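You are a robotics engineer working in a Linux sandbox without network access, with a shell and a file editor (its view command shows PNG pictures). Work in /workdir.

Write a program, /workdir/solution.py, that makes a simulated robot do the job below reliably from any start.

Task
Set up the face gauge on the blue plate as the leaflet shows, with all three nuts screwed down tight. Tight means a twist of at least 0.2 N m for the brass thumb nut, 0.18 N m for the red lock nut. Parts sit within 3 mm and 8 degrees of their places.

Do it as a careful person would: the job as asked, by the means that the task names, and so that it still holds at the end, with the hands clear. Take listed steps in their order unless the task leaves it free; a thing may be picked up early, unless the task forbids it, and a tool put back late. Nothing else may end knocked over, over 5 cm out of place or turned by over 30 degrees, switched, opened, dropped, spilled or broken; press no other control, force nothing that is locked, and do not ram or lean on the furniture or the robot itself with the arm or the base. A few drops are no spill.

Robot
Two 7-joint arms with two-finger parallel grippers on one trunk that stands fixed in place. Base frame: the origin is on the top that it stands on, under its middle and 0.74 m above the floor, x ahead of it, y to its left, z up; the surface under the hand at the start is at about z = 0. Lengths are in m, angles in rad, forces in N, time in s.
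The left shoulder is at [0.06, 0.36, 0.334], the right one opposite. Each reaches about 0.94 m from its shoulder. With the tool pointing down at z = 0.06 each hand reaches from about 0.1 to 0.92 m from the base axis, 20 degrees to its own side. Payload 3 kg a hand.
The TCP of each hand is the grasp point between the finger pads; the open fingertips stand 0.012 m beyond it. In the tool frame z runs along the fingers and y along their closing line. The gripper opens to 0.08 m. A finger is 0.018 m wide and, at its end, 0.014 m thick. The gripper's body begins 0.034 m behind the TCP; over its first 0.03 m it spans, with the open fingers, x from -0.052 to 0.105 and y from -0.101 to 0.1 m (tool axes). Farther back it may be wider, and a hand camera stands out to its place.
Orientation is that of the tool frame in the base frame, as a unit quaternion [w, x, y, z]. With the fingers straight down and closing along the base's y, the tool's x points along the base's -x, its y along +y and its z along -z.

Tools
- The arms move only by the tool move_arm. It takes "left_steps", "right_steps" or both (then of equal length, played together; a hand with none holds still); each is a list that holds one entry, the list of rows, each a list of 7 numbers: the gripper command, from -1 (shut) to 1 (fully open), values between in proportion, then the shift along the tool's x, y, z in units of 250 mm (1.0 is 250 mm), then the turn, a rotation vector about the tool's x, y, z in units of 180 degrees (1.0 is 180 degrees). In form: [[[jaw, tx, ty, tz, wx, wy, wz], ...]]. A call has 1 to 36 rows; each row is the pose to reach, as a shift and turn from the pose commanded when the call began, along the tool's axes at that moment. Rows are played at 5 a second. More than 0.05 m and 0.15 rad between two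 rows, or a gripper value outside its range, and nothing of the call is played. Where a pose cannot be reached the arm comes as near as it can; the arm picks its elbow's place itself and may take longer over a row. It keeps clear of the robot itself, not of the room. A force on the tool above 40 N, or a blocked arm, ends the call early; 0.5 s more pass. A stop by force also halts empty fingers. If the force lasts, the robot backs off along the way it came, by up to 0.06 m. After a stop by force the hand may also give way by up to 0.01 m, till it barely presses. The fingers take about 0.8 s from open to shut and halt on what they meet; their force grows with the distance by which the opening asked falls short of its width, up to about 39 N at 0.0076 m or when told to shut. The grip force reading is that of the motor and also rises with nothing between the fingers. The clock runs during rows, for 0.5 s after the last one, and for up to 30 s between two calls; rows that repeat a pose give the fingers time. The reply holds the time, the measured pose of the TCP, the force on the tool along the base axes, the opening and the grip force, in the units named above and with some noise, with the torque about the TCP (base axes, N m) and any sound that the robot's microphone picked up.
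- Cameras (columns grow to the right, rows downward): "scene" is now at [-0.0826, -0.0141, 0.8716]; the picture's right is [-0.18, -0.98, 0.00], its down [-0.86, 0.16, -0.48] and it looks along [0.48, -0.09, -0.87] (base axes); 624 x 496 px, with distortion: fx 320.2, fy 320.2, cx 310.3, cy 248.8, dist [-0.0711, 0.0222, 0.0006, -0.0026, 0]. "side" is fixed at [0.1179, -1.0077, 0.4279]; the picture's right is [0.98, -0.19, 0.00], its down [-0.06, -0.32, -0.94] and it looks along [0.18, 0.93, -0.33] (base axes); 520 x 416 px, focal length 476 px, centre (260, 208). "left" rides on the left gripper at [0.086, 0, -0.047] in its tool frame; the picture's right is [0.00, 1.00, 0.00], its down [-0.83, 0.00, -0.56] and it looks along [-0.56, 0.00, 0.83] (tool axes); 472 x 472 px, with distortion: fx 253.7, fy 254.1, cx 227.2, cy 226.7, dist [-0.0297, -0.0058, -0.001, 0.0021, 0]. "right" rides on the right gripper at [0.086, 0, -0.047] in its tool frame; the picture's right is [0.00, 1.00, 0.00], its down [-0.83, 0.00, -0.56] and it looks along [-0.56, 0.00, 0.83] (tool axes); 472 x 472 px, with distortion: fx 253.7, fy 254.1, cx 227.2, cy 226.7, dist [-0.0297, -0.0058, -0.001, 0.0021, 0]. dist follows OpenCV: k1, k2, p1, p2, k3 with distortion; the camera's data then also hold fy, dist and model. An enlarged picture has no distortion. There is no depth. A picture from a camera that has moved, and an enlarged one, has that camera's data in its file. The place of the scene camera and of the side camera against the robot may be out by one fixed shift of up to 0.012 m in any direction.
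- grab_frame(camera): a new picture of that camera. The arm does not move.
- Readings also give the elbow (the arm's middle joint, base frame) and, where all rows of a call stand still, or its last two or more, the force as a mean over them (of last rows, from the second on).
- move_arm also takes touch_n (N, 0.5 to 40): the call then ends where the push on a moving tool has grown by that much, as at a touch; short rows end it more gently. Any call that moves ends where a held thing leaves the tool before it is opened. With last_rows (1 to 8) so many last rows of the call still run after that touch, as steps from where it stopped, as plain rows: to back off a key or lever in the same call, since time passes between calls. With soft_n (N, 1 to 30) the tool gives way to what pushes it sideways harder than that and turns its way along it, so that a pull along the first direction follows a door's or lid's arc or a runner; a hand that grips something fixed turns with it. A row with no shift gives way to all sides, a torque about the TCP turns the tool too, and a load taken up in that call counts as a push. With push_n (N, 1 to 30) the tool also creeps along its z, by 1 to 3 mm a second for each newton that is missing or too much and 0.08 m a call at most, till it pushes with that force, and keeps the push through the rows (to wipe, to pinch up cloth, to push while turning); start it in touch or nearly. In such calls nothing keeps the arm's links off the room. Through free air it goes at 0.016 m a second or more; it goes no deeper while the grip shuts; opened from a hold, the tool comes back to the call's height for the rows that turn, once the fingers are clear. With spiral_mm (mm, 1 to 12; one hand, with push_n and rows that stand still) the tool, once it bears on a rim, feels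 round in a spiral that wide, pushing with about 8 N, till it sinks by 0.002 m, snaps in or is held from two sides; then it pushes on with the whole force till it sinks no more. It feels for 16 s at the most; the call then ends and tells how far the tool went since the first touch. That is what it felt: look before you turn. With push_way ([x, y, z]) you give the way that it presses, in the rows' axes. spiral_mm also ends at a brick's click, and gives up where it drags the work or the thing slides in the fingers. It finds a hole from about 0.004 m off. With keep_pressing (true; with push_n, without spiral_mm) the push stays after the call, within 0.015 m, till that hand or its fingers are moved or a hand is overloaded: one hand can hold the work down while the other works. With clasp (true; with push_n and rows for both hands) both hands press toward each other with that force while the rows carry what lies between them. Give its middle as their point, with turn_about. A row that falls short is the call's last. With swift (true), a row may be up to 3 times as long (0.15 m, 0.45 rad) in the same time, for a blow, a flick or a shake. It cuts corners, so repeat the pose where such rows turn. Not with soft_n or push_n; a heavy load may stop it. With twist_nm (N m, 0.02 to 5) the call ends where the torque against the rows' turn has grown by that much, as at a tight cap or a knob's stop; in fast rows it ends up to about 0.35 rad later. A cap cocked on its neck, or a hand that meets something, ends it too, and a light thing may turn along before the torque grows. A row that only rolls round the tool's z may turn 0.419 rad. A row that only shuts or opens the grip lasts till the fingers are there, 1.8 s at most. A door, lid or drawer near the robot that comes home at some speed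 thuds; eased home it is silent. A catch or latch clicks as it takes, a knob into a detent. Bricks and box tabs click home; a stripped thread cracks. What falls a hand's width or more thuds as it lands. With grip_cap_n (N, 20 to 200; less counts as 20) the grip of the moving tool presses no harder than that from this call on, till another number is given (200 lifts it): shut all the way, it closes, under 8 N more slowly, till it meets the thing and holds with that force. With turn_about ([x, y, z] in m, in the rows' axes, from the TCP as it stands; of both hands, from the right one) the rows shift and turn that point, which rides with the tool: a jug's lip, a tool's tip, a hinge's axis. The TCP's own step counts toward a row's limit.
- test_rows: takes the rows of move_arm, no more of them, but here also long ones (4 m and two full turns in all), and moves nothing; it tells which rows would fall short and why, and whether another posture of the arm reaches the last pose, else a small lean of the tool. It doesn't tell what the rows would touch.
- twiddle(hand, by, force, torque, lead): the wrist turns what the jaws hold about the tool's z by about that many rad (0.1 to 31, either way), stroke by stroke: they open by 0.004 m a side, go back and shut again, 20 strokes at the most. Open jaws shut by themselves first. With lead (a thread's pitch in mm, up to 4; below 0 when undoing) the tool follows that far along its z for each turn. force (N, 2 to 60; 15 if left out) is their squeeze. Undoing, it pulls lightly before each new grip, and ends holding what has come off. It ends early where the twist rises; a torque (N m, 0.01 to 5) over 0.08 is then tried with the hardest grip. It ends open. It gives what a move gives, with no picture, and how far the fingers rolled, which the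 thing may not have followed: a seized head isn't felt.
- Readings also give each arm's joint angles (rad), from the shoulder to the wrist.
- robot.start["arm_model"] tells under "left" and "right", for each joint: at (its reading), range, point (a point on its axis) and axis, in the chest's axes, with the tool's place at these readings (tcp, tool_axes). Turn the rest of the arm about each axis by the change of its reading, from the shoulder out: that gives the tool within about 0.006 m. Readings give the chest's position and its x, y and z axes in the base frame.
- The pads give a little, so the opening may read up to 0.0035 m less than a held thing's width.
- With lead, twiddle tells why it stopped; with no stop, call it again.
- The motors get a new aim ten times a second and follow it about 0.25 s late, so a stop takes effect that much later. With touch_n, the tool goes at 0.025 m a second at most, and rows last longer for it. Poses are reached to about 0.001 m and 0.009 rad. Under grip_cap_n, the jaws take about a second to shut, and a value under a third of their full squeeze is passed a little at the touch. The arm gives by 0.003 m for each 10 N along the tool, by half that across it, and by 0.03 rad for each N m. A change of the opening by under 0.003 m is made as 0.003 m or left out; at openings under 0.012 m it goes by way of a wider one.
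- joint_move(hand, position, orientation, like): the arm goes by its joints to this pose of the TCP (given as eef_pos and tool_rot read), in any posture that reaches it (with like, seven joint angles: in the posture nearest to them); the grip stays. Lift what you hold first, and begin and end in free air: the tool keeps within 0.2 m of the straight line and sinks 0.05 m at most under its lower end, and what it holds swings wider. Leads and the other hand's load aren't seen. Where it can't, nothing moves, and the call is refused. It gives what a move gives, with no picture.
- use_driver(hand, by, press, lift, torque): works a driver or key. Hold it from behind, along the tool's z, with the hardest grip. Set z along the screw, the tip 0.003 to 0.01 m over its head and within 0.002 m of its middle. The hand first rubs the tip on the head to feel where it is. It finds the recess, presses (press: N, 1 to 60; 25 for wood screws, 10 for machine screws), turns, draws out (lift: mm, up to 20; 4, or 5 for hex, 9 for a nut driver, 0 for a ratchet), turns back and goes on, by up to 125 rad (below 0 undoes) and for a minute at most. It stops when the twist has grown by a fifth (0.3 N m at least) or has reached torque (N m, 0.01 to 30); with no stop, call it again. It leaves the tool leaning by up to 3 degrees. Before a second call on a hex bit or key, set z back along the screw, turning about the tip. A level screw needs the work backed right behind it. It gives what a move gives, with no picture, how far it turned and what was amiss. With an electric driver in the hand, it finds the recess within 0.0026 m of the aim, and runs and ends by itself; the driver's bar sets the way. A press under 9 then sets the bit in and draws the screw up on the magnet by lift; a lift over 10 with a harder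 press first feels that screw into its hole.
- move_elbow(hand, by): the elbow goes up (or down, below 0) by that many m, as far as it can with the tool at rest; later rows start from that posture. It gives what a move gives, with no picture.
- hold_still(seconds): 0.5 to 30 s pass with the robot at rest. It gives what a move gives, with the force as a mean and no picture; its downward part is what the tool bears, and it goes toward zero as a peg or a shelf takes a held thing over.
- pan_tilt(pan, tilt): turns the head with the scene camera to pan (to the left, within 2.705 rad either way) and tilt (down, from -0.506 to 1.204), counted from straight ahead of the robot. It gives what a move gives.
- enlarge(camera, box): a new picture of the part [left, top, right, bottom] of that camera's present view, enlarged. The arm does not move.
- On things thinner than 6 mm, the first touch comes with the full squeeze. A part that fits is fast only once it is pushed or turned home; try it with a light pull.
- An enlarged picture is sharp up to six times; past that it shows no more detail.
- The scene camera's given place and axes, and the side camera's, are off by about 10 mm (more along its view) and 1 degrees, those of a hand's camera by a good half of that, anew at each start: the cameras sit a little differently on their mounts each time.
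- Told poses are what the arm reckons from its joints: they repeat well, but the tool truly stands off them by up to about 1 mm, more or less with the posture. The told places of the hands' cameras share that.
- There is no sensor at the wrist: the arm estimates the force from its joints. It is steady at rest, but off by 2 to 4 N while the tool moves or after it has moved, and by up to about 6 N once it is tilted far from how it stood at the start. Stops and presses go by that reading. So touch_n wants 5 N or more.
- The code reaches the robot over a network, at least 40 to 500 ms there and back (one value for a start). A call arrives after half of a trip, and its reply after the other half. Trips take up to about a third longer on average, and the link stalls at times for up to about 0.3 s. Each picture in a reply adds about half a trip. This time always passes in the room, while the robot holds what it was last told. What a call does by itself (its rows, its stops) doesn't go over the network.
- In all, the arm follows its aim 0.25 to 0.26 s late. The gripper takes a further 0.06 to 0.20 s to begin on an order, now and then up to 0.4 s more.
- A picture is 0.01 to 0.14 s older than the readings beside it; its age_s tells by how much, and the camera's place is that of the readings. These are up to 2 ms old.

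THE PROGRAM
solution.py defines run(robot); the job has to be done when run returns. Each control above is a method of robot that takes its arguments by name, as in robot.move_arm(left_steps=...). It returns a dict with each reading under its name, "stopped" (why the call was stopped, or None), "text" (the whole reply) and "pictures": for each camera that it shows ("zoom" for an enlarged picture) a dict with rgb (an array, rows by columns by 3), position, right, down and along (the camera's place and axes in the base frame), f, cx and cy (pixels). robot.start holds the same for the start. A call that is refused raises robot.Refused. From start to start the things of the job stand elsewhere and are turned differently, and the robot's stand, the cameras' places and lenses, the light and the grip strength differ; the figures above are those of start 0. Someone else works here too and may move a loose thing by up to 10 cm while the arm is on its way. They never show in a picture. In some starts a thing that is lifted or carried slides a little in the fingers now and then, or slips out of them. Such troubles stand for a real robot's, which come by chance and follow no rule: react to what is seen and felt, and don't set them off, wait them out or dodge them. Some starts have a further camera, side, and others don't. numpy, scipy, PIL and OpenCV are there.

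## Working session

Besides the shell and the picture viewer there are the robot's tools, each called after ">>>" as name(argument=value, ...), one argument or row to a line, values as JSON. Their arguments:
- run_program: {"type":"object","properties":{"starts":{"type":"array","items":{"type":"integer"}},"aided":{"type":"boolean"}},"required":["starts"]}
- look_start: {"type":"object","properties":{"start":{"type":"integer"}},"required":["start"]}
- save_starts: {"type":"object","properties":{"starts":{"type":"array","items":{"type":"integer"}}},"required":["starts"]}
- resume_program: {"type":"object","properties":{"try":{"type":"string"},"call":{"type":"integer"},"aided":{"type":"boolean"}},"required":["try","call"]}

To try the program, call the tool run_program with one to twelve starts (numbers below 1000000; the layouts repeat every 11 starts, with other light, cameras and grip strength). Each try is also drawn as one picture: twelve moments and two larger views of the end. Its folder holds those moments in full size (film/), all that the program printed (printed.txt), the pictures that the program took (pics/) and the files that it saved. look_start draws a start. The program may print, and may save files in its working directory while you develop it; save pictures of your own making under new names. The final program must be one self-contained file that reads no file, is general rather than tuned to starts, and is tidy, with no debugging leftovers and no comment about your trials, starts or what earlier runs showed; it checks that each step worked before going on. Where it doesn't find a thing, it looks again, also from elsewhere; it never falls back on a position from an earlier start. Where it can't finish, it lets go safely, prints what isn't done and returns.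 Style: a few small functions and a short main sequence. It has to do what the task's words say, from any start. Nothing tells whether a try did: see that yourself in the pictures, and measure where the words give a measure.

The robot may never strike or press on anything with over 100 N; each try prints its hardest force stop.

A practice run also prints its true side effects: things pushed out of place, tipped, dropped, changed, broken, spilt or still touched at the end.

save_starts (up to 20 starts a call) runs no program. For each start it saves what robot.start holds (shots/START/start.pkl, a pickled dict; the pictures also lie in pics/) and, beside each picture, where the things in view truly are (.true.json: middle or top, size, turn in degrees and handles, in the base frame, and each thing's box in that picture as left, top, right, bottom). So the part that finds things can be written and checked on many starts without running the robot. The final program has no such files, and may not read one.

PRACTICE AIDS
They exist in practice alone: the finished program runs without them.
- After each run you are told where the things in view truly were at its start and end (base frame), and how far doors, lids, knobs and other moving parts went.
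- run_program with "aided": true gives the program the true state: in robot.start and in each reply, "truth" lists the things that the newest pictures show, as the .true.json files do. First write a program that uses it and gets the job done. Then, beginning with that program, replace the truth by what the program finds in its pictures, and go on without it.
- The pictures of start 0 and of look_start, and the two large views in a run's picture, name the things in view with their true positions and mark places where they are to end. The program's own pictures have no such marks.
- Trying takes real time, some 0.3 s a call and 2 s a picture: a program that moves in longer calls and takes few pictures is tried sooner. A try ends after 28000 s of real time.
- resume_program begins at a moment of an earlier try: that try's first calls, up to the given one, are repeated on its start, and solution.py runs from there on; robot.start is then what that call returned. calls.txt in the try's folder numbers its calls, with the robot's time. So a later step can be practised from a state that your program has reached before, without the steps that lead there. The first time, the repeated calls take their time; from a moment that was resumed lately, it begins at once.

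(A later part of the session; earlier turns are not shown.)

```bash
cd /workdir && ls && cat dev/exp9.py && wc -l src/*
```

```text
__pycache__
build.py
dev
pics
runs
shots
solution.py
src
start0
view

def run(robot):
    bench = Bench(robot); out = []
    del bench.fixtures[UNSEEN_PARTS]; bench.fixtures[Shape([block((200, 560), (0, 400), (90, 100))], step=0.05, spacing=0.02)] = [np.eye(4)]
    for arm in bench.arms:
        arm.move(shift(z=max(0, 0.42 - arm.tool[2, 3])) @ arm.tool, pace=0.04)
    for arm in bench.arms: bench.park(arm); arm.set_jaws(0.03)
    def probe(tag, arm, A, B, picture=False):
        high = A.copy(); high[2, 3] = max(0.2, A[2, 3])
        found = bench.obstacles(arm).posture(arm, high)
        if not found or not travel(arm, bench.obstacles(arm), found[1]): log("skip", tag); return
        arm.move(A); arm.move(B, pace=0.015)
        o = bench.other(arm); o.read(arm.reply)
        out.append(dict(tag=tag, arm=arm.name, joints=arm.joints, other=o.joints, tool=arm.tool, text=brief(arm.reply))); log(tag, arm.tool[:3, 3], arm.joints, brief(arm.reply))
        pickle.dump(out, open("guard.pkl", "wb"))
        if picture: robot.grab_frame(camera="scene")
        arm.move(A); arm.move(high)
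    for arm in bench.arms:
        s = arm.side
        for y, z, yaw in ((0.18, 0.04, 270), (0.18, 0.1, 300), (0.15, 0.04, 270), (0.12, 0.1, 270), (0.2, 0.1, 285)):
            R = turn(s * yaw * DEG * Z) @ DOWN
            probe(("mast", y, z, yaw), arm, shift(0.2, -s * y, z) @ R, shift(-0.16, -s * y, z) @ R, y == 0.18 and z < 0.05)
        bench.park(arm)
    left, right = bench.arms
    for name, posture in (("parked", PARKED), ("raised", RAISED)):
        bench.park(left); bench.go(right, posture)
        for bearing, z in itertools.product((10, 42, 80), (0.035, 0.065, 0.1)):
            d = np.array([math.cos(bearing * DEG), math.sin(bearing * DEG), 0]); R = turn((bearing + 180) * DEG * Z) @ DOWN
            probe((name, bearing, z), left, pose(np.array([0.06, -0.36, z]) + 0.235 * d) @ R, pose(np.array([0.06, -0.36, z]) + 0.12 * d) @ R)
   102 src/00_head.py
    16 src/05_debug.py
   101 src/10_shapes.py
    66 src/20_models.py
    43 src/25_kinds.py
   178 src/30_vision.py
   218 src/35_finding.py
   242 src/40_arms.py
   156 src/50_world.py
   250 src/55_grips.py
   214 src/60_bench.py
    84 src/65_seats.py
    92 src/70_handling.py
   239 src/75_taking.py
   130 src/80_job.py
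    27 src/90_main.py
  2158 total
```

>>> run_program(
  starts=[227],
  aided=true,
)

```text
start 227: the program ran to its end; ended at 335 s after 148 calls; force stops 0; side effects: none; picture: runs/022_start227/film.png
truly, at the start (base frame, m): rest button middle [0.119, 0.032, 0.012], turned 35.0 degrees; rest button middle [0.377, 0.331, 0.012], turned -175.0 degrees; rest button middle [0.446, 0.055, 0.012], turned 112.0 degrees; centring pilot middle [0.079, 0.195, 0.025], turned 142.0 degrees; green-banded ring middle [-0.024, -0.18, 0.008], turned 2.0 degrees; riser sleeve middle [0.391, 0.037, 0.014], turned 166.0 degrees; strap clamp middle [0.251, -0.234, 0.006], turned -118.0 degrees; riser sleeve middle [0.302, -0.093, 0.014], turned 108.0 degrees; strap clamp middle [0.159, -0.164, 0.006], turned 119.0 degrees; square column middle [0.265, 0.255, 0.056], turned -90.0 degrees; dial gauge middle [0.345, 0.157, 0.015], turned 59.0 degrees; brass thumb nut middle [0.356, -0.119, 0.008], turned 31.0 degrees; brass thumb nut middle [0.309, -0.231, 0.008], turned -139.0 degrees; red lock nut middle [0.357, -0.172, 0.008], turned -57.0 degrees; leaflet middle [0.583, 0.01, 0.133], turned -90.0 degrees; dial stand middle [0.375, 0.241, 0.025], turned -90.0 degrees
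truly, at the end (base frame, m): rest button middle [0.119, 0.032, 0.012], turned 35.0 degrees; rest button middle [0.377, 0.331, 0.012], turned -175.0 degrees; rest button middle [0.446, 0.055, 0.012], turned 112.0 degrees; centring pilot middle [0.034, 0.2, 0.012], turned 82.0 degrees; green-banded ring middle [-0.11, -0.211, 0.008], turned 15.0 degrees; riser sleeve middle [0.391, 0.037, 0.014], turned 166.0 degrees; strap clamp middle [0.251, -0.234, 0.006], turned -118.0 degrees; riser sleeve middle [0.302, -0.093, 0.014], turned 108.0 degrees; strap clamp middle [0.159, -0.164, 0.006], turned 119.0 degrees; square column middle [0.265, 0.255, 0.056], turned -90.0 degrees; dial gauge middle [0.345, 0.157, 0.015], turned 59.0 degrees; brass thumb nut middle [0.356, -0.119, 0.008], turned 31.0 degrees; brass thumb nut middle [0.309, -0.231, 0.008], turned -139.0 degrees; red lock nut middle [0.357, -0.172, 0.008], turned -57.0 degrees
```

```bash
cd /workdir && cat src/40_arms.py src/50_world.py; cut -c1-330 runs/022_start227/log.txt
```

```text
# ---------------------------------------------------------------- kinematics

# The right arm in modified Denavit-Hartenberg form (a, d, sign of the twist); the left is its mirror image.
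LINKS = ((0, 0.333, 0), (0, 0, -1), (0, 0.316, 1), (0.0825, 0, 1), (-0.0825, 0.384, -1), (0, 0, 1), (0.088, 0, 1))
JOINT_SIGN = np.array([1, 1, 1, -1, 1, -1, 1])
JOINT_ZERO = np.array([0, 0, 0, 0, 0, math.pi, math.pi / 4])
FLANGE_TO_TOOL = shift(z=0.207) @ turn(135 * DEG * Z)
# Balls that cover the links: link, centre in its frame, radius.
BALLS = np.array([
    (0, 0, 0, -.19, .06), (0, 0, 0, -.13, .06), (0, 0, -.03, -.07, .06), (0, 0, -.06, 0, .06),
    (1, 0, 0, .06, .06), (1, 0, 0, 0, .06), (1, 0, -.07, .03, .06), (1, 0, -.13, 0, .06), (1, 0, -.19, 0, .06),
    (2, 0, 0, -.06, .06), (2, .04, .02, -.03, .06), (2, .0825, .055, 0, .058),
    (3, 0, 0, .055, .058), (3, 0, 0, 0, .058), (3, -.04, .04, .02, .058), (3, -.0825, .1, 0, .058),
    (4, 0, 0, -.22, .058), (4, 0, .05, -.18, .045), (4, 0, .08, -.13, .035), (4, 0, .085, -.07, .035),
    (4, 0, .075, 0, .055), (5, 0, 0, 0, .052), (5, .045, 0, 0, .05), (5, .088, .035, 0, .047),
    (5, .088, -.01, 0, .05), (6, 0, 0, .07, .048)])
BALL_LINK, BALL_RADIUS = BALLS[:, 0].astype(int), BALLS[:, 4]
# Balls that cover a hand, for keeping the two arms apart: centre in the tool frame, radius.
HAND_BALLS = np.array([(0, y, z, r) for y in (-.07, -.025, .025, .07) for z, r in ((-.06, .036), (-.105, .042))]
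                      + [(.09, 0, -.056, .022), (.055, 0, -.08, .02), (-.04, 0, -.06, .028), (0, 0, -.008, .022)])


def link_frames(joints):
    """Frames of the seven links and the tool, on the foot of a right arm, for rows of joint readings."""
    angles = np.atleast_2d(joints) * JOINT_SIGN + JOINT_ZERO
    frames, T = [], np.eye(4)
    for theta, (a, d, twist) in zip(angles.T, LINKS):
        spin = np.tile(np.eye(4), (len(theta), 1, 1))
        spin[:, :3, :3] = spins(theta)
        T = T @ (shift(x=a) @ turn(twist * math.pi / 2 * X) @ shift(z=d)) @ spin
        frames.append(T)
    return np.stack(frames + [T @ FLANGE_TO_TOOL], 1)


def spins(angles):
    c, s, zero = np.cos(angles), np.sin(angles), np.zeros_like(angles)
    return np.stack([c, -s, zero, s, c, zero, zero, zero, zero + 1], -1).reshape(-1, 3, 3)


def solve_joints(T, rolls):
    """Joint readings (rows) that put the tool of a right arm at T, for these readings of the last joint."""
    quarter = turn(math.pi / 2 * X)[:3, :3]
    flange, q7 = T @ inverse(FLANGE_TO_TOOL), rolls + JOINT_ZERO[6]
    R6 = flange[:3, :3] @ spins(-q7) @ quarter.T
    v = np.einsum("nji,nj->ni", R6, 0.333 * Z - flange[:3, 3] + 0.088 * R6[:, :, 0])
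    upper, fore = math.hypot(0.316, 0.0825), math.hypot(0.384, 0.0825)
    with np.errstate(invalid="ignore"):
        q4 = np.arccos((upper ** 2 + fore ** 2 - (v * v).sum(1)) / (2 * upper * fore))
        q4 += math.atan2(0.316, 0.0825) + math.atan2(0.384, 0.0825) - 2 * math.pi
        side = np.sign(0.0825 - 0.0825 * np.cos(q4) - 0.316 * np.sin(q4))
        span = np.arccos((0.0825 * np.sin(q4) - 0.316 * np.cos(q4) - 0.384) / np.hypot(v[:, 0], v[:, 1]))
    rows = []
    for bend in (1, -1):
        q6 = (np.arctan2(v[:, 0], v[:, 1]) + bend * span) % (2 * math.pi)
        q5 = np.arctan2(side * v[:, 2], side * (v[:, 0] * np.cos(q6) - v[:, 1] * np.sin(q6)))
        R3 = R6 @ spins(-q6) @ quarter.T @ spins(-q5) @ quarter @ spins(-q4) @ quarter.T
        for lean in (1, -1):
            rows.append(np.c_[np.arctan2(lean * R3[:, 1, 2], lean * R3[:, 0, 2]), lean * np.arccos(R3[:, 2, 2].clip(-1, 1)),
                              np.arctan2(lean * R3[:, 2, 1], -lean * R3[:, 2, 0]), q4, q5, q6, q7])
    rows = np.vstack(rows)
    return (rows[np.isfinite(rows).all(1)] - JOINT_ZERO) * JOINT_SIGN


def box_distance(points, boxes):
    """The least distance from any of the points to each box; zero or less inside."""
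    if not len(points):
        return np.ones(len(boxes))
    points, boxes = points.astype(np.float32).T[:, None], boxes.astype(np.float32).T[..., None]
    beyond = np.maximum(boxes[:, 0] - points, points - boxes[:, 1])
    outside = np.square(np.maximum(beyond, 0)).sum(0)
    return (np.sqrt(outside) + np.minimum(beyond.max(0), 0)).min(1)


def box_corners(boxes):
    return np.array([list(itertools.product(*box.T)) for box in boxes])


# ---------------------------------------------------------------- the arms

DOWN = turn(math.pi * Y)
LENS_AXIS = unit(np.array([-0.562, 0, 0.827]))
LENS = pose((0.0857, 0, -0.0473), np.c_[Y, np.cross(LENS_AXIS, Y), LENS_AXIS])
WIDE_OPEN, SHUT = 0.08, 0.0
# Where an idle arm waits: out to its side, or up high when the other has work before its foot.
PARKED, RAISED = np.array([(-1.15, -0.35, 0, 2.2, 0, 1.29, -0.4), (0.2, -0.6, 0, 1.55, 0, 1.6, 0)])


class Arm:
    """One arm with its hand and camera: what it can reach, and its plain moves."""

    def __init__(self, robot, name):
        self.robot, self.name = robot, name
        model = robot.start["arm_model"][name]
        self.side = 1 if name == "left" else -1
        self.mirror = np.diag([1, -self.side, 1, 1])
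        self.foot = shift(*np.add(robot.start["chest position"], model["point"][0]) - 0.333 * Z)
        self.limits = np.array(model["range"])
        self.mount, self.load, self.span, self.jaws = np.eye(4), None, 0.0, WIDE_OPEN
        self.read(robot.start)

    def read(self, reply):
        w, *xyz = reply[f"{self.name}_tool_rot"]
        self.tool = pose(reply[f"{self.name}_eef_pos"], Rotation.from_quat([*xyz, w]).as_matrix())
        self.joints = np.array(reply[f"{self.name}_joint angles"])
        self.width = reply[f"{self.name}_width"]
        self.force = np.array(reply[f"{self.name}_contact_force"])
        self.reply = reply
        if self.load and not self.span - 4.2 * MM < self.width < self.span + 2.5 * MM:
            thing, self.load = self.load, None
            raise Lost(thing, self.tool[:3, 3], f"the {thing.kind.name} is not in the fingers")
        return reply

    def frames(self, joints):
        return self.foot @ self.mirror @ link_frames(joints) @ self.mirror

    def balls(self, joints):
        """Centres of the balls that cover the links and the hand, for rows of joint readings."""
        frames = self.frames(joints)
        local = np.c_[np.vstack([BALLS[:, 1:4] @ self.mirror[:3, :3], HAND_BALLS[:, :3]]), np.ones(len(ALL_RADII))]
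        return np.einsum("nbij,bj->nbi", frames[:, ALL_LINKS, :3], local)

    def is_at(self, joints):
        return np.abs(self.joints - joints).max() < 0.3

    def aside(self, point):
        """The posture in which this arm leaves the most room for the other to work at a point."""
        x, y, _ = point - self.foot[:3, 3]
        return RAISED if math.hypot(x, y) < 0.3 and -self.side * y < 1.8 * x else PARKED

    def slack(self, joints):
        """How far each joint is from the ends of its range."""
        return np.minimum(joints - self.limits[:, 0], self.limits[:, 1] - joints)

    def postures(self, T, rolls=np.linspace(-3.58, 2.02, 113)):
        joints = solve_joints(self.mirror @ inverse(self.foot) @ T @ self.mirror, rolls)
        return joints[self.slack(joints).min(1) > 0.02]

    def strain(self, joints):
        """How awkward postures are: near the ends of the joints, or with the elbow and forearm rolled."""
        cramped = np.square(np.maximum(0.35 - self.slack(joints), 0)).sum(-1)
        return 20 * cramped + np.square(joints) @ [0.05, 0, 0.3, 0, 0.3, 0, 0]

    def follow(self, joints, T):
        """The posture at T that the arm comes to from a posture close by, or None."""
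        options = self.postures(T, joints[6] + np.linspace(-0.55, 0.55, 113))
        steps = np.linalg.norm(options - joints, axis=1)
        return options[steps.argmin()] if len(options) and steps.min() < 0.9 else None

    def rows(self, targets, jaws=None, pace=0.03, hold=1):
        """Rows of move_arm that take the tool through the targets in straight lines."""
        grip = float(np.clip((self.jaws if jaws is None else jaws) / 0.04 - 1, -1, 1))
        rows, last = [], np.zeros(6)
        for T in targets:
            goal = change(np.eye(4), inverse(self.tool) @ T)
            count = max(1, math.ceil(max(np.linalg.norm((goal - last)[:3]) / pace, np.linalg.norm((goal - last)[3:]) / 0.12)))
            rows += [last + (goal - last) * (i + 1) / count for i in range(count)]
            last = goal
        return [[grip, *(row[:3] / 0.25).tolist(), *(row[3:] / math.pi).tolist()] for row in rows + [last] * hold]

    def play(self, rows, **options):
        return self.read(self.robot.move_arm(**{f"{self.name}_steps": [rows]}, **options))

    def move(self, *targets, pace=0.03, hold=1, **options):
        """Moves in straight lines; tells whether the arm got through unstopped."""
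        return not self.play(self.rows(targets, pace=pace, hold=hold), **options)["stopped"]

    def can_move(self, *targets):
        return "every row" in self.robot.test_rows(**{f"{self.name}_steps": [self.rows(targets, hold=0)]})["text"]

    def slide(self, step, **options):
        """Shifts the tool without any turn, which the joints follow more finely."""
        return self.move(pose(step) @ self.tool, **options)

    def settle(self, T, point=(0, 0, 0)):
        """Shifts the tool till a point of its frame is where the pose T would have it."""
        for _ in range(4):
            miss = apply(T, point) - apply(self.tool, point)
            if np.linalg.norm(miss) < 0.35 * MM:
                return
            self.slide(0.8 * miss)

    def set_jaws(self, opening, **options):
        self.jaws = opening
        self.play(self.rows([self.tool]), **options)

    def jump(self, joints):
        """Goes by the joints to a posture; tells whether the robot took the order and got there."""
        T = self.frames(joints)[0, -1]
        *xyz, w = Rotation.from_matrix(T[:3, :3]).as_quat().tolist()
        try:
            self.read(self.robot.joint_move(hand=self.name, position=T[:3, 3].tolist(), orientation=[w, *xyz],
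                                            like=joints.tolist()))
        except self.robot.Refused as refusal:
            log(self.name, "refused", str(refusal)[:30], self.joints.round(2), joints.round(2))  # DEBUG
            return False
        if gap(self.tool, T)[0] > 0.003 or self.reply["stopped"] or np.abs(self.joints - joints).max() > 0.15: log(self.name, "jump short", self.reply["stopped"], (change(T, self.tool) / [MM, MM, MM, DEG, DEG, DEG]).round(1), joints.round(2), self.joints.round(2), brief(self.reply))  # DEBUG
        return gap(self.tool, T)[0] < 0.01

    def look(self, points, border=0.01):
        """An enlarged picture of these points by the hand's camera."""
        self.read(self.robot.hold_still(seconds=0.5))
        lens = {**self.robot.start["pictures"][self.name], **camera_data(self.tool @ LENS)}
        box = frame_box(View(self.name, lens, self.mount), points, border)
        picture = self.robot.enlarge(camera=self.name, box=box)["pictures"]["zoom"]
        # The camera's axes are told with more digits than the tool's, so the tool's turn is taken from them.
        self.tool[:3, :3] = View(self.name, picture, self.mount).told[:3, :3] @ LENS[:3, :3].T
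        view = View(self.name, {**picture, **camera_data(self.tool @ LENS)}, self.mount)
        view.tool, view.covers = self.tool.copy(), [(fingers(round(self.width, 4)), self.tool.copy())]
        record(view)  # DEBUG
        return view


ALL_LINKS = np.r_[BALL_LINK, np.full(len(HAND_BALLS), 7)]
ALL_RADII = np.r_[BALL_RADIUS, HAND_BALLS[:, 3]]


@functools.lru_cache(maxsize=64)
def hand_corners(opening):
    return box_corners(hand_boxes(opening + 4 * MM)).reshape(-1, 3)


@functools.lru_cache(maxsize=64)
def fingers(opening):
    """The two fingers as a shape that hides things from the hand's camera."""
    grown = hand_boxes(opening)[:6] + np.array([[-0.5, 0, -0.5], [0.5, 0, 0.5]]) * MM
    return Shape(list(box_corners(grown)), step=0.02, spacing=0.02)


def camera_data(T):
    return dict(position=T[:3, 3], right=T[:3, 0], down=T[:3, 1], along=T[:3, 2])


def frame_box(view, points, border):
    """The box of a whole picture that shows these points with a border round them."""
    points = np.reshape(points, (-1, 3))
    pixels = view.project(points)
    low, high = pixels.min(0), pixels.max(0)
    share = np.clip(((high - low + 2 * border * view.scale(points.mean(0))) / view.size).max(), 1 / 6, 1)
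    corner = np.clip((low + high - share * view.size) / 2, 0, (1 - share) * view.size)
    return [int(edge) for edge in np.r_[corner, corner + share * view.size]]


# ---------------------------------------------------------------- keeping clear

class Obstacles:
    """The table, clouds of points on all that stands on it and on what the robot guards, and the balls of the other arm."""

    def __init__(self, solids, other=None):
        self.points, self.other = np.vstack([apply(T, shape.cloud) for shape, T in solids]), other
        guarded = np.vstack([apply(T, GUARDED[shape].cloud) for shape, T in solids if shape in GUARDED])
        self.clouds = [(cKDTree(self.points), 0.0), (cKDTree(guarded), GUARD)]

    def box_gaps(self, T, boxes, hand=True):
        """How near each of some boxes in the frame T comes to the table, to a thing and, for a hand, to the guard."""
        gaps = T[2, 3] + np.minimum(boxes[:, 0] * T[2, :3], boxes[:, 1] * T[2, :3]).sum(1)
        gaps[:2] += hand * 1.5 * MM
        middle, half = (boxes.max((0, 1)) + boxes.min((0, 1))) / 2, np.ptp(boxes, axis=(0, 1)) / 2
        for tree, guard in self.clouds[:1 + hand]:
            near = tree.query_ball_point(apply(T, middle), np.linalg.norm(half) + guard + 0.015, return_sorted=False)
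            near = apply(inverse(T), tree.data[near])
            gaps = np.minimum(gaps, box_distance(near[(np.abs(near - middle) < half + guard + 0.03).all(1)], boxes) - guard)
        return gaps

    def hand_gaps(self, arm, T):
        """The gaps round each part of an arm's hand at T, and round its load."""
        gaps = self.box_gaps(T, hand_boxes(max(arm.width, arm.jaws)))
        return np.r_[gaps, self.box_gaps(T @ arm.load.in_hand, arm.load.shape.boxes, hand=False)] if arm.load else gaps

    def arm_gaps(self, arm, joints, hands=True):
        """How near the arm comes to things, to the guard, to itself and to the other arm, for rows of postures."""
        balls, outer = arm.balls(joints), (ALL_LINKS >= 2) & (ALL_LINKS < 7)
        gaps = [(np.minimum(tree.query(balls[:, outer], distance_upper_bound=0.16)[0] - guard, balls[:, outer, 2]) - ALL_RADII[outer]).min(1)
                for tree, guard in self.clouds]
        gaps.append(ball_gaps(balls, ALL_LINKS >= 5, balls, ALL_LINKS < 2))
        if self.other is not None:
            gaps.append(ball_gaps(balls, ALL_LINKS < 7 + hands, self.other[None], ALL_LINKS == 7))
            gaps.append(ball_gaps(balls, ALL_LINKS <= 7, self.other[None], ALL_LINKS < 7))
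        return np.transpose(gaps)

    def path_clear(self, arm, start, end):
        """Whether arm, hand and load keep clear on the straight way between two postures."""
        span = np.abs(end - start).max()
        shares = np.linspace(0, 1, int(span / 0.06) + 3)[:, None]
        joints = start + shares * (end - start)
        tools = arm.frames(joints)[:, -1]
        line = tools[0, :3, 3] + shares * (tools[-1, :3, 3] - tools[0, :3, 3])
        if np.linalg.norm(tools[:, :3, 3] - line, axis=1).max() > 0.18 or tools[:, 2, 3].min() < line[:, 2].min() - 0.04:
            return False

        def needed(at_start, margin):
            """Close to its two ends the way may be narrow, and at first as narrow as it is."""
            leaving = np.minimum(at_start - MM, 2 * MM) + 0.08 * span * shares
            return np.minimum(leaving, np.minimum(margin, 2 * MM + 0.08 * span * (1 - shares)))

        gaps = self.arm_gaps(arm, joints)
        if (gaps < needed(gaps[0], 0.015)).any():
            return False
        least = needed(self.hand_gaps(arm, tools[0]), 0.025)
        return all((self.hand_gaps(arm, tools[i]) > least[i]).all() for i in np.argsort(np.abs(shares[:, 0] - 0.5)))

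    def posture(self, arm, *poses, hands=True, near=None):
        """Cost and first posture of the easiest clear way through tool poses that follow each other closely."""
        options = arm.postures(poses[-1])
        if not len(options):
            return None
        gaps = self.arm_gaps(arm, options, hands).min(1)
        costs = arm.strain(options) + 400 * np.square(np.maximum(0.06 - gaps, 0))
        if near is not None:
            costs += 0.1 * np.square(options - near).sum(1)
        for i in [i for i in np.argsort(costs) if gaps[i] > 0.005][:32:4]:
            joints = options[i]
            for T in poses[-2::-1]:
                joints = arm.follow(joints, T)
                if joints is None or self.arm_gaps(arm, joints, hands).min() < 0.005:
                    break
            else:
                return costs[i], joints
        return None


def ball_gaps(balls, chosen, others, others_chosen):
    """For rows of balls, the least gap beyond the guard's between those chosen from two sets."""
    spans = np.linalg.norm(balls[:, chosen, None] - others[:, None, others_chosen], axis=-1)
    return (spans - ALL_RADII[chosen, None] - ALL_RADII[others_chosen]).min((1, 2)) - GUARD


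def waypoints(arm, obstacles, goal):
    """Postures that may help on the way to a goal: above its two ends and between them, and out in the open."""
    between = [arm.joints + share * (goal - arm.joints) for share in (0, 0.35, 0.65, 1)]
    wishes = [(shift(z=lift) @ arm.frames(joints)[0, -1], joints) for joints in between for lift in (0.05, 0.12, 0.22)]
    wishes += [(shift(x, arm.side * y, 0.36) @ turn(-arm.side * yaw * Z) @ DOWN, None)
               for x, y, yaw in itertools.product((0.3, 0.42), (0.1, 0.4), (0, 100 * DEG))]
    return [found[1] for found in (obstacles.posture(arm, T, near=near) for T, near in wishes) if found]


def detours(arm, obstacles, goal):
    """Clear postures scattered round the two ends of a way and its middle."""
    centres = arm.joints + np.repeat((0, 0, 0.5, 1), 50)[:, None] * (goal - arm.joints)
    joints = RANDOM.permutation(centres + RANDOM.normal(size=centres.shape) * RANDOM.uniform(0.05, 0.5, (len(centres), 1)))
    joints = joints[(arm.slack(joints).min(1) > 0.1) & (obstacles.arm_gaps(arm, joints).min(1) > 0.015)]
    clear = (posture for posture in joints if obstacles.hand_gaps(arm, arm.frames(posture)[0, -1]).min() > 0.02)
    return list(itertools.islice(clear, 24))


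def shortest_chain(arm, obstacles, nodes, refused):
    """The shortest clear chain of postures from the first of the nodes to the last, or None."""
    steps = np.array(nodes) - np.array(nodes)[:, None]
    lengths, passed = np.linalg.norm(steps, axis=-1) + 0.5, set()
    for posture in refused:
        lengths[0, unit(steps[0]) @ unit(posture - nodes[0]) > 0.9] = np.inf
    for _ in range(250):
        total, before = dijkstra(lengths, indices=0, return_predecessors=True)
        if not np.isfinite(total[-1]):
            break
        chain = [len(nodes) - 1]
        while chain[0]:
            chain.insert(0, before[chain[0]])
        for leg in zip(chain, chain[1:]):
            if leg not in passed and not obstacles.path_clear(arm, nodes[leg[0]], nodes[leg[1]]):
                lengths[leg] = np.inf
                break
            passed.add(leg)
        else:
            return [nodes[i] for i in chain[1:]]
    return None


def route(arm, obstacles, goal, refused):
    """A clear chain of postures to the goal that does not set out toward one that the robot has refused; or None."""
    if min(obstacles.arm_gaps(arm, goal).min(), obstacles.hand_gaps(arm, arm.frames(goal)[0, -1]).min()) < 2 * MM:
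        return None
    chain = shortest_chain(arm, obstacles, [arm.joints, goal], refused)
    helps = [] if chain else waypoints(arm, obstacles, goal)
    for attempt in range(3):
        if not chain:
            more = detours(arm, obstacles, goal) if attempt else []
            chain = shortest_chain(arm, obstacles, [arm.joints, *helps, *more, goal], refused)
    return chain


def travel(arm, obstacles, goal):
    """Takes the arm through free air to a posture; tells whether it got there."""
    refused = []
    for _ in range(10):
        chain = route(arm, obstacles, goal, refused)
        if chain is None:
            log(arm.name, "no route", arm.joints, goal)  # DEBUG
            return False
        for joints in chain:
            if not arm.jump(joints):
                refused.append(joints)
                break
            refused = []
        else:
            return True
    return False
[  27|  2] ('mast', 0.18, 0.04, 270) [-0.0344, -0.1793, 0.0403] [0.569, 1.204, 1.194, 2.086, -1.405, 1.077, 0.972] ["left hand out of reach, approached as far as the arm can: row 16 (row 16: the arm would meet the robot's body; short by 0.006 m and 0.0 rad)"]
[  34|  2] skip ('mast', 0.18, 0.1, 300)
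[  47|  3] ('mast', 0.15, 0.04, 270) [0.0115, -0.1515, 0.0404] [0.518, 0.97, 1.075, 2.211, -1.276, 0.859, 0.897] ["left hand out of reach, approached as far as the arm can: row 13 (row 13: the arm would meet the robot's body; short by 0.007 m and 0.0 rad)"]
[  65|  3] ('mast', 0.12, 0.1, 270) [0.0184, -0.1195, 0.0995] [0.375, 0.74, 1.201, 2.374, -1.082, 0.792, 0.81] ["left hand out of reach, approached as far as the arm can: row 13 (row 13: the arm would meet the robot's body; short by 0.006 m and 0.0 rad)"]
[  70|  3] skip ('mast', 0.2, 0.1, 285)
[  93|  4] ('mast', 0.18, 0.04, 270) [-0.0394, 0.1814, 0.0414] [0.576, 1.213, 1.199, 2.08, -1.41, 1.08, 0.979] ["right hand out of reach, approached as far as the arm can: row 17 (row 17: the arm would meet the robot's body; short by 0.015 m and 0.0 rad)"]
[ 101|  4] skip ('mast', 0.18, 0.1, 300)
[ 114|  4] ('mast', 0.15, 0.04, 270) [0.0128, 0.1501, 0.0398] [0.517, 0.967, 1.072, 2.217, -1.278, 0.855, 0.894] ["right hand out of reach, approached as far as the arm can: row 14 (row 14: the arm would meet the robot's body; short by 0.014 m and 0.0 rad)"]
[ 122|  4] right jump short None [0.1, 0.1, 0.9, 0.1, -0.1, -0.0] [0.83, -0.05, 0.47, 2.15, 0.03, 1.03, -0.28] [0.67, -0.06, 0.63, 2.15, 0.04, 1.03, -0.29] []
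[ 132|  4] ('mast', 0.12, 0.1, 270) [0.0123, 0.1208, 0.0992] [0.349, 0.846, 1.255, 2.353, -1.162, 0.892, 0.866] ["right hand out of reach, approached as far as the arm can: row 14 (row 14: the arm would meet the robot's body; short by 0.014 m and 0.0 rad)"]
[ 137|  4] skip ('mast', 0.2, 0.1, 285)
[ 158|  5] ('parked', 10, 0.035) [0.2268, -0.3305, 0.0352] [0.73, 1.14, 0.813, 1.426, -0.915, 0.981, -1.192] ['left hand out of reach, approached as far as the arm can: row 5 (row 5: the arm would meet the other arm; short by 0.006 m and 0.0 rad)']
[ 167|  5] ('parked', 10, 0.065) [0.2389, -0.3284, 0.0649] [0.7, 1.086, 0.831, 1.445, -0.878, 1.009, -1.22] ['left hand out of reach, approached as far as the arm can: row 4 (row 4: the arm would meet the other arm; short by 0.005 m and 0.0 rad)']
[ 177|  5] ('parked', 10, 0.1) [0.2493, -0.3265, 0.1006] [0.501, 1.309, 1.234, 1.426, -1.246, 1.288, -1.133] ['left hand out of reach, approached as far as the arm can: row 4 (row 4: the arm would meet the other arm; short by 0.015 m and 0.0 rad)']
[ 190|  5] ('parked', 42, 0.035) [0.1873, -0.2462, 0.035] [1.176, 0.689, 0.185, 1.916, -0.222, 0.555, -0.897] ['left hand out of reach, approached as far as the arm can: row 5 (row 5: the arm would meet the other arm; short by 0.008 m and 0.0 rad)']
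[ 200|  5] ('parked', 42, 0.065) [0.1977, -0.2357, 0.0649] [1.152, 0.606, 0.19, 1.972, -0.197, 0.579, -0.935] ['left hand out of reach, approached as far as the arm can: row 4 (row 4: the arm would meet the other arm; short by 0.008 m and 0.0 rad)']
[ 209|  5] ('parked', 42, 0.1) [0.201, -0.233, 0.1008] [1.119, 0.527, 0.222, 1.99, -0.187, 0.641, -0.951] ['left hand out of reach, approached as far as the arm can: row 4 (row 4: the arm would meet the other arm; short by 0.013 m and 0.0 rad)']
[ 224|  6] ('parked', 80, 0.035) [0.0868, -0.2062, 0.0355] [0.496, 1.038, 1.037, 2.03, -1.234, 0.904, 0.511] ["left hand out of reach, approached as far as the arm can: row 6 (row 6: the arm would meet the robot's body; short by 0.007 m and 0.0 rad)"]
[ 232|  6] ('parked', 80, 0.065) [0.088, -0.2066, 0.0655] [0.459, 0.993, 1.094, 2.049, -1.18, 0.939, 0.489] ["left hand out of reach, approached as far as the arm can: row 6 (row 6: the arm would meet the robot's body; short by 0.007 m and 0.0 rad)"]
[ 242|  6] ('parked', 80, 0.1) [0.0872, -0.2065, 0.0999] [0.415, 0.946, 1.164, 2.066, -1.115, 0.977, 0.459] ["left hand out of reach, approached as far as the arm can: row 6 (row 6: the arm would meet the robot's body; short by 0.007 m and 0.0 rad)"]
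[ 266|  7] ('raised', 10, 0.035) [0.2134, -0.3337, 0.0352] [0.942, 0.995, 0.517, 1.461, -0.585, 0.84, -1.307] ["left hand out of reach, approached as far as the arm can: row 6 (row 6: the arm would meet the robot's body; short by 0.007 m and 0.0 rad)"]
[ 276|  7] ('raised', 10, 0.065) [0.2135, -0.333, 0.065] [0.93, 0.937, 0.534, 1.485, -0.567, 0.876, -1.312] ["left hand out of reach, approached as far as the arm can: row 6 (row 6: the arm would meet the robot's body; short by 0.007 m and 0.0 rad)"]
[ 285|  7] ('raised', 10, 0.1) [0.2198, -0.3328, 0.0999] [0.908, 0.878, 0.559, 1.494, -0.543, 0.925, -1.333] ['left hand out of reach, approached as far as the arm can: row 6 (row 6: the arm would meet the other arm; short by 0.014 m and 0.0 rad)']
[ 297|  7] ('raised', 42, 0.035) [0.1763, -0.2552, 0.0344] [1.201, 0.705, 0.183, 1.888, -0.22, 0.565, -0.883] ["left hand out of reach, approached as far as the arm can: row 6 (row 6: the arm would meet the robot's body; short by 0.009 m and 0.0 rad)"]
[ 305|  7] ('raised', 42, 0.065) [0.1766, -0.2545, 0.0653] [1.171, 0.641, 0.215, 1.909, -0.222, 0.614, -0.883] ["left hand out of reach, approached as far as the arm can: row 6 (row 6: the arm would meet the robot's body; short by 0.009 m and 0.0 rad)"]
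[ 315|  7] ('raised', 42, 0.1) [0.1769, -0.2542, 0.0999] [1.169, 0.567, 0.222, 1.925, -0.19, 0.668, -0.902] ["left hand out of reach, approached as far as the arm can: row 6 (row 6: the arm would meet the robot's body; short by 0.009 m and 0.0 rad)"]
[ 330|  7] ('raised', 80, 0.035) [0.0865, -0.2064, 0.035] [0.541, 0.979, 0.981, 2.033, -1.168, 0.846, 0.487] ['left hand out of reach, approached as far as the arm can: row 6 (row 6: the arm would meet the other arm; short by 0.007 m and 0.0 rad)']
[ 342|  7] ('raised', 80, 0.065) [0.0903, -0.1914, 0.0651] [0.464, 0.906, 1.047, 2.11, -1.129, 0.859, 0.478] ['left hand out of reach, approached as far as the arm can: row 5 (row 5: the arm would meet the other arm; short by 0.008 m and 0.0 rad)']
[ 352|  7] ('raised', 80, 0.1) [0.0912, -0.1823, 0.0997] [0.391, 0.834, 1.129, 2.161, -1.058, 0.885, 0.449] ['left hand out of reach, approached as far as the arm can: row 5 (row 5: the arm would meet the other arm; short by 0.017 m and 0.0 rad)']
```

```bash
cd /workdir && cat src/00_head.py src/05_debug.py src/10_shapes.py; cat dev/t60.py
```

```text
"""Builds the face gauge on the blue plate, part by part in the order of the leaflet.

Every thing has a small solid model. The models are matched to the edges in the pictures, which gives
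the poses of the things and the true mounts of the cameras. Grips and arm postures are chosen against
a point cloud of what was seen, and each step is checked by eye and by touch before the next begins.
"""
import collections
import copy
import functools
import itertools
import math

import cv2
import numpy as np
from numpy.lib.stride_tricks import sliding_window_view
from scipy.optimize import least_squares
from scipy.sparse.csgraph import dijkstra
from scipy.spatial import ConvexHull, cKDTree
from scipy.spatial.transform import Rotation

MM = 0.001
DEG = math.pi / 180
X, Y, Z = np.eye(3)
RANDOM = np.random.default_rng(0)


class Trouble(Exception):
    """A step that did not work out."""


class Lost(Trouble):
    """A thing that is no longer where it was thought to be."""

    def __init__(self, thing, near, message):
        super().__init__(message)
        self.thing, self.near = thing, np.array(near)


# ---------------------------------------------------------------- poses

def pose(position=(0, 0, 0), rotation=None):
    T = np.eye(4)
    T[:3, 3] = position
    if rotation is not None:
        T[:3, :3] = rotation
    return T


def shift(x=0.0, y=0.0, z=0.0):
    return pose((x, y, z))


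def turn(vector):
    return pose(rotation=cv2.Rodrigues(np.asarray(vector, float))[0])


def rotvec(T):
    return Rotation.from_matrix(T[:3, :3]).as_rotvec()


def inverse(T):
    return pose(-T[:3, :3].T @ T[:3, 3], T[:3, :3].T)


def apply(T, points):
    return np.asarray(points) @ T[:3, :3].T + T[:3, 3]


def unit(v):
    return v / np.maximum(np.linalg.norm(v, axis=-1, keepdims=True), 1e-12)


def nudge(T, step):
    """T shifted by step[:3] and turned about its own origin by step[3:], both in the outer axes."""
    return pose(T[:3, 3] + step[:3], turn(step[3:])[:3, :3] @ T[:3, :3])


def change(A, B):
    """The step for which nudge(A, step) is B."""
    return np.r_[B[:3, 3] - A[:3, 3], rotvec(B @ inverse(A))]


def gap(A, B):
    """Distance and angle between two poses."""
    step = change(A, B)
    return np.linalg.norm(step[:3]), np.linalg.norm(step[3:])


def angle(a, b):
    return math.acos(np.clip(unit(a) @ unit(b), -1, 1))


def swing(a, b):
    """The least turn that takes direction a to direction b."""
    axis = np.cross(a, b)
    if np.linalg.norm(axis) < 1e-9:
        axis = np.cross(a, X if abs(a[0]) < 0.9 else Y)
    return turn(unit(axis) * angle(a, b))


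def heading(T):
    return math.atan2(T[1, 0], T[0, 0])


import pickle, time, os  # DEBUG
T0, RECORD, LAST = time.time(), [], {}  # DEBUG
def log(*a):  # DEBUG
    if "OFFLINE" in globals(): return print(*[np.round(x, 4).tolist() if isinstance(x, (np.ndarray, float, np.floating)) else x for x in a]) if OFFLINE else None  # DEBUG
    with open("log.txt", "a") as f: print(f"[{time.time() - T0:4.0f}|{time.process_time():3.0f}]", *[np.round(x, 4).tolist() if isinstance(x, (np.ndarray, float, np.floating)) else x for x in a], file=f)  # DEBUG
def record(view):  # DEBUG
    RECORD.append(1); view.number = len(RECORD)  # DEBUG
    if "OFFLINE" not in globals(): pickle.dump(dict(camera=view.camera, png=cv2.imencode(".png", view.rgb)[1], f=view.f, centre=view.centre, told=view.told, pose=view.pose, tool=getattr(view, "tool", None), width=LAST.get(view.camera + "_width"), joints=LAST.get(view.camera + "_joint angles"), truth=LAST.get("truth"), belief=[(t.kind.name, t.pose, t.seated, t.in_hand) for t in LAST["bench"].things] if "bench" in LAST else None), open(f"view_{view.number:03d}.pkl", "wb"))  # DEBUG
def describe(grip):  # DEBUG
    return f"tcp {(grip.tool[:3, 3] / MM).round(1).tolist()} z {grip.tool[:3, 2].round(2).tolist()} x {grip.tool[:3, 0].round(1).tolist()} w {grip.width / MM:.0f} c {grip.cost:.1f}"  # DEBUG
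def yaws(arm):  # DEBUG
    return [(x["name"][:3], x["yaw"]) for x in arm.robot.grab_frame(camera=arm.name).get("truth", []) if "nut" in x["name"] or "clamp" in x["name"] or "colu" in x["name"]] if "OFFLINE" not in globals() else None  # DEBUG
def brief(reply):  # DEBUG
    return [l for l in reply["text"].split("\n") if not l.startswith(("left_", "right_", "chest", "head", "t: ", "left joints", "right joints"))]  # DEBUG


# ---------------------------------------------------------------- solid models

def block(x, y, z):
    """Corners of a box, from its three ranges in mm."""
    return np.array(list(itertools.product(x, y, z))) * MM


def circle(radius, z, at=(0, 0), sides=32):
    a = np.arange(sides) * 2 * math.pi / sides
    return np.c_[at[0] + radius * np.cos(a), at[1] + radius * np.sin(a), np.full(sides, z)] * MM


def square(half, z, at=(0, 0)):
    return np.array([(at[0] + i * half, at[1] + j * half, z) for i, j in ((1, 1), (-1, 1), (-1, -1), (1, -1))]) * MM


def lathe(*profile, at=(0, 0), sides=32):
    """Corners of a round solid, from (radius, z) pairs in mm."""
    return np.vstack([circle(radius, z, at, sides) for radius, z in profile])


def along(a, b, step):
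    count = max(1, round(np.linalg.norm(b - a) / step))
    return a + np.outer((np.arange(count) + 0.5) / count, b - a)


class Shape:
    """A union of convex solids, with the rims of holes drawn on it as (corners, outward normal)."""

    def __init__(self, solids, rims=(), step=1.5 * MM, spacing=3 * MM):
        self.solids, self.corners = solids, np.vstack(solids)
        self.middle = (self.corners.min(0) + self.corners.max(0)) / 2
        self.boxes = np.array([(corners.min(0), corners.max(0)) for corners in solids])
        self.radius = np.linalg.norm(self.corners - self.middle, axis=1).max()
        self.planes, edges, skin = [], [], []
        for corners in solids:
            hull = ConvexHull(corners)
            self.planes.append(np.unique(hull.equations.round(6), axis=0))
            edges += self._hull_edges(hull)
            skin += [self._face_points(corners[face], spacing / 2) for face in hull.simplices]
        for loop, normal in rims:
            edges += [(a, b, normal, normal, True) for a, b in zip(loop, np.roll(loop, 1, 0))]
        rows = [np.r_[p, unit(b - a), n1, n2, sharp] for a, b, n1, n2, sharp in edges for p in along(a, b, step)]
        self.points, self.tangents, self.side1, self.side2, sharp = np.split(np.array(rows), [3, 6, 9, 12], axis=1)
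        self.sharp = sharp[:, 0] > 0
        self.cloud = np.vstack([thin_out(self.corners, spacing / 3), thin_out(np.vstack([self.points[self.sharp]] + skin), spacing)])

    @staticmethod
    def _hull_edges(hull):
        edges = []
        for i, j in np.ndindex(hull.neighbors.shape):
            other = hull.neighbors[i, j]
            n1, n2 = hull.equations[i, :3], hull.equations[other, :3]
            if other > i and n1 @ n2 < 0.9999:
                a, b = hull.points[np.delete(hull.simplices[i], j)]
                edges.append((a, b, n1, n2, n1 @ n2 < 0.92))
        return edges

    @staticmethod
    def _face_points(triangle, spacing):
        count = int(np.linalg.norm(triangle - np.roll(triangle, 1, 0), axis=1).max() / spacing) + 1
        i, j = np.triu_indices(count + 1)
        return np.c_[i, j - i, count - j] / count @ triangle

    def distance(self, points):
        """About how far the points are from the shape; below zero inside it."""
        return np.min([(points @ planes[:, :3].T + planes[:, 3]).max(1) for planes in self.planes], 0)

    def blocks(self, points, eye):
        """Which of the points this shape hides from the eye (all in the shape's frame)."""
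        hidden = np.zeros(len(points), bool)
        rays = unit(eye - points)
        for planes in self.planes:
            rate = rays @ planes[:, :3].T + 1e-12
            reach = -(points @ planes[:, :3].T + planes[:, 3] + 0.15 * MM) / rate
            enter = np.where(rate < 0, reach, 0).max(1, initial=0)
            hidden |= enter < np.where(rate > 0, reach, np.inf).min(1)
        return hidden

    def outline(self, eye):
        """Indices of the edge points that show from the eye."""
        rays = eye - self.points
        faces1, faces2 = (rays * self.side1).sum(1) > 0, (rays * self.side2).sum(1) > 0
        index = np.flatnonzero((faces1 != faces2) | (faces1 & self.sharp))
        return index[~self.blocks(self.points[index], eye)]


def thin_out(points, spacing):
    """The highest of the points in each cell of a grid."""
    points = points[np.argsort(-points[:, 2], kind="stable")]
    cells = np.floor(points / spacing + 0.5).astype(np.int64) + 2 ** 19
    return points[np.unique(cells @ [2 ** 40, 2 ** 20, 1], return_index=True)[1]]


def clearance(shape, T, others):
    """About how near a shape at T comes to any of the (shape, pose) pairs; below zero if they overlap."""
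    gaps = [other.distance(apply(inverse(place) @ T, shape.cloud)).min() for other, place in others
            if np.linalg.norm(apply(T, shape.middle) - apply(place, other.middle)) < shape.radius + other.radius + 0.03]
    return min(gaps, default=0.03)
exec(open('/workdir/dev/t50.py').read().split("if __name__")[0]); import re
D=pickle.load(open('runs/021_start227/guard.pkl','rb')); b=make(7); th=b.loose(KINDS['ring'])[0]
for d in D:
    arm=b.arms[d['arm']=='right']; ob=Obstacles(b.solids(th),b.other(arm).balls(PARKED)[0]); mine=[]
    for T in (d['poses'][-5],d['poses'][-1]):
        J=arm.postures(T); mine.append((round(ob.arm_gaps(arm,J).min(1).max()*1000) if len(J) else None, round(ob.box_gaps(T,hand_boxes(0.06))[2:].min()*1000)))
    t=d['text']; m=re.search(r'short: (row .*?) \(row \d+: (.*?); short by ([\d.]+) m.*?; (.*)\)',t)
    if m: rows=[int(x) for x in re.findall(r'\d+',m[1])]; t=f'{rows[0]}..{rows[-1]} {m[2][-22:]} {m[3]} | {m[4][:60]}'
    if min(x[1] for x in mine)>-12 or not m: print(d['arm'][0],d['yaw'],d['pitch'],mine,t[:130])
```

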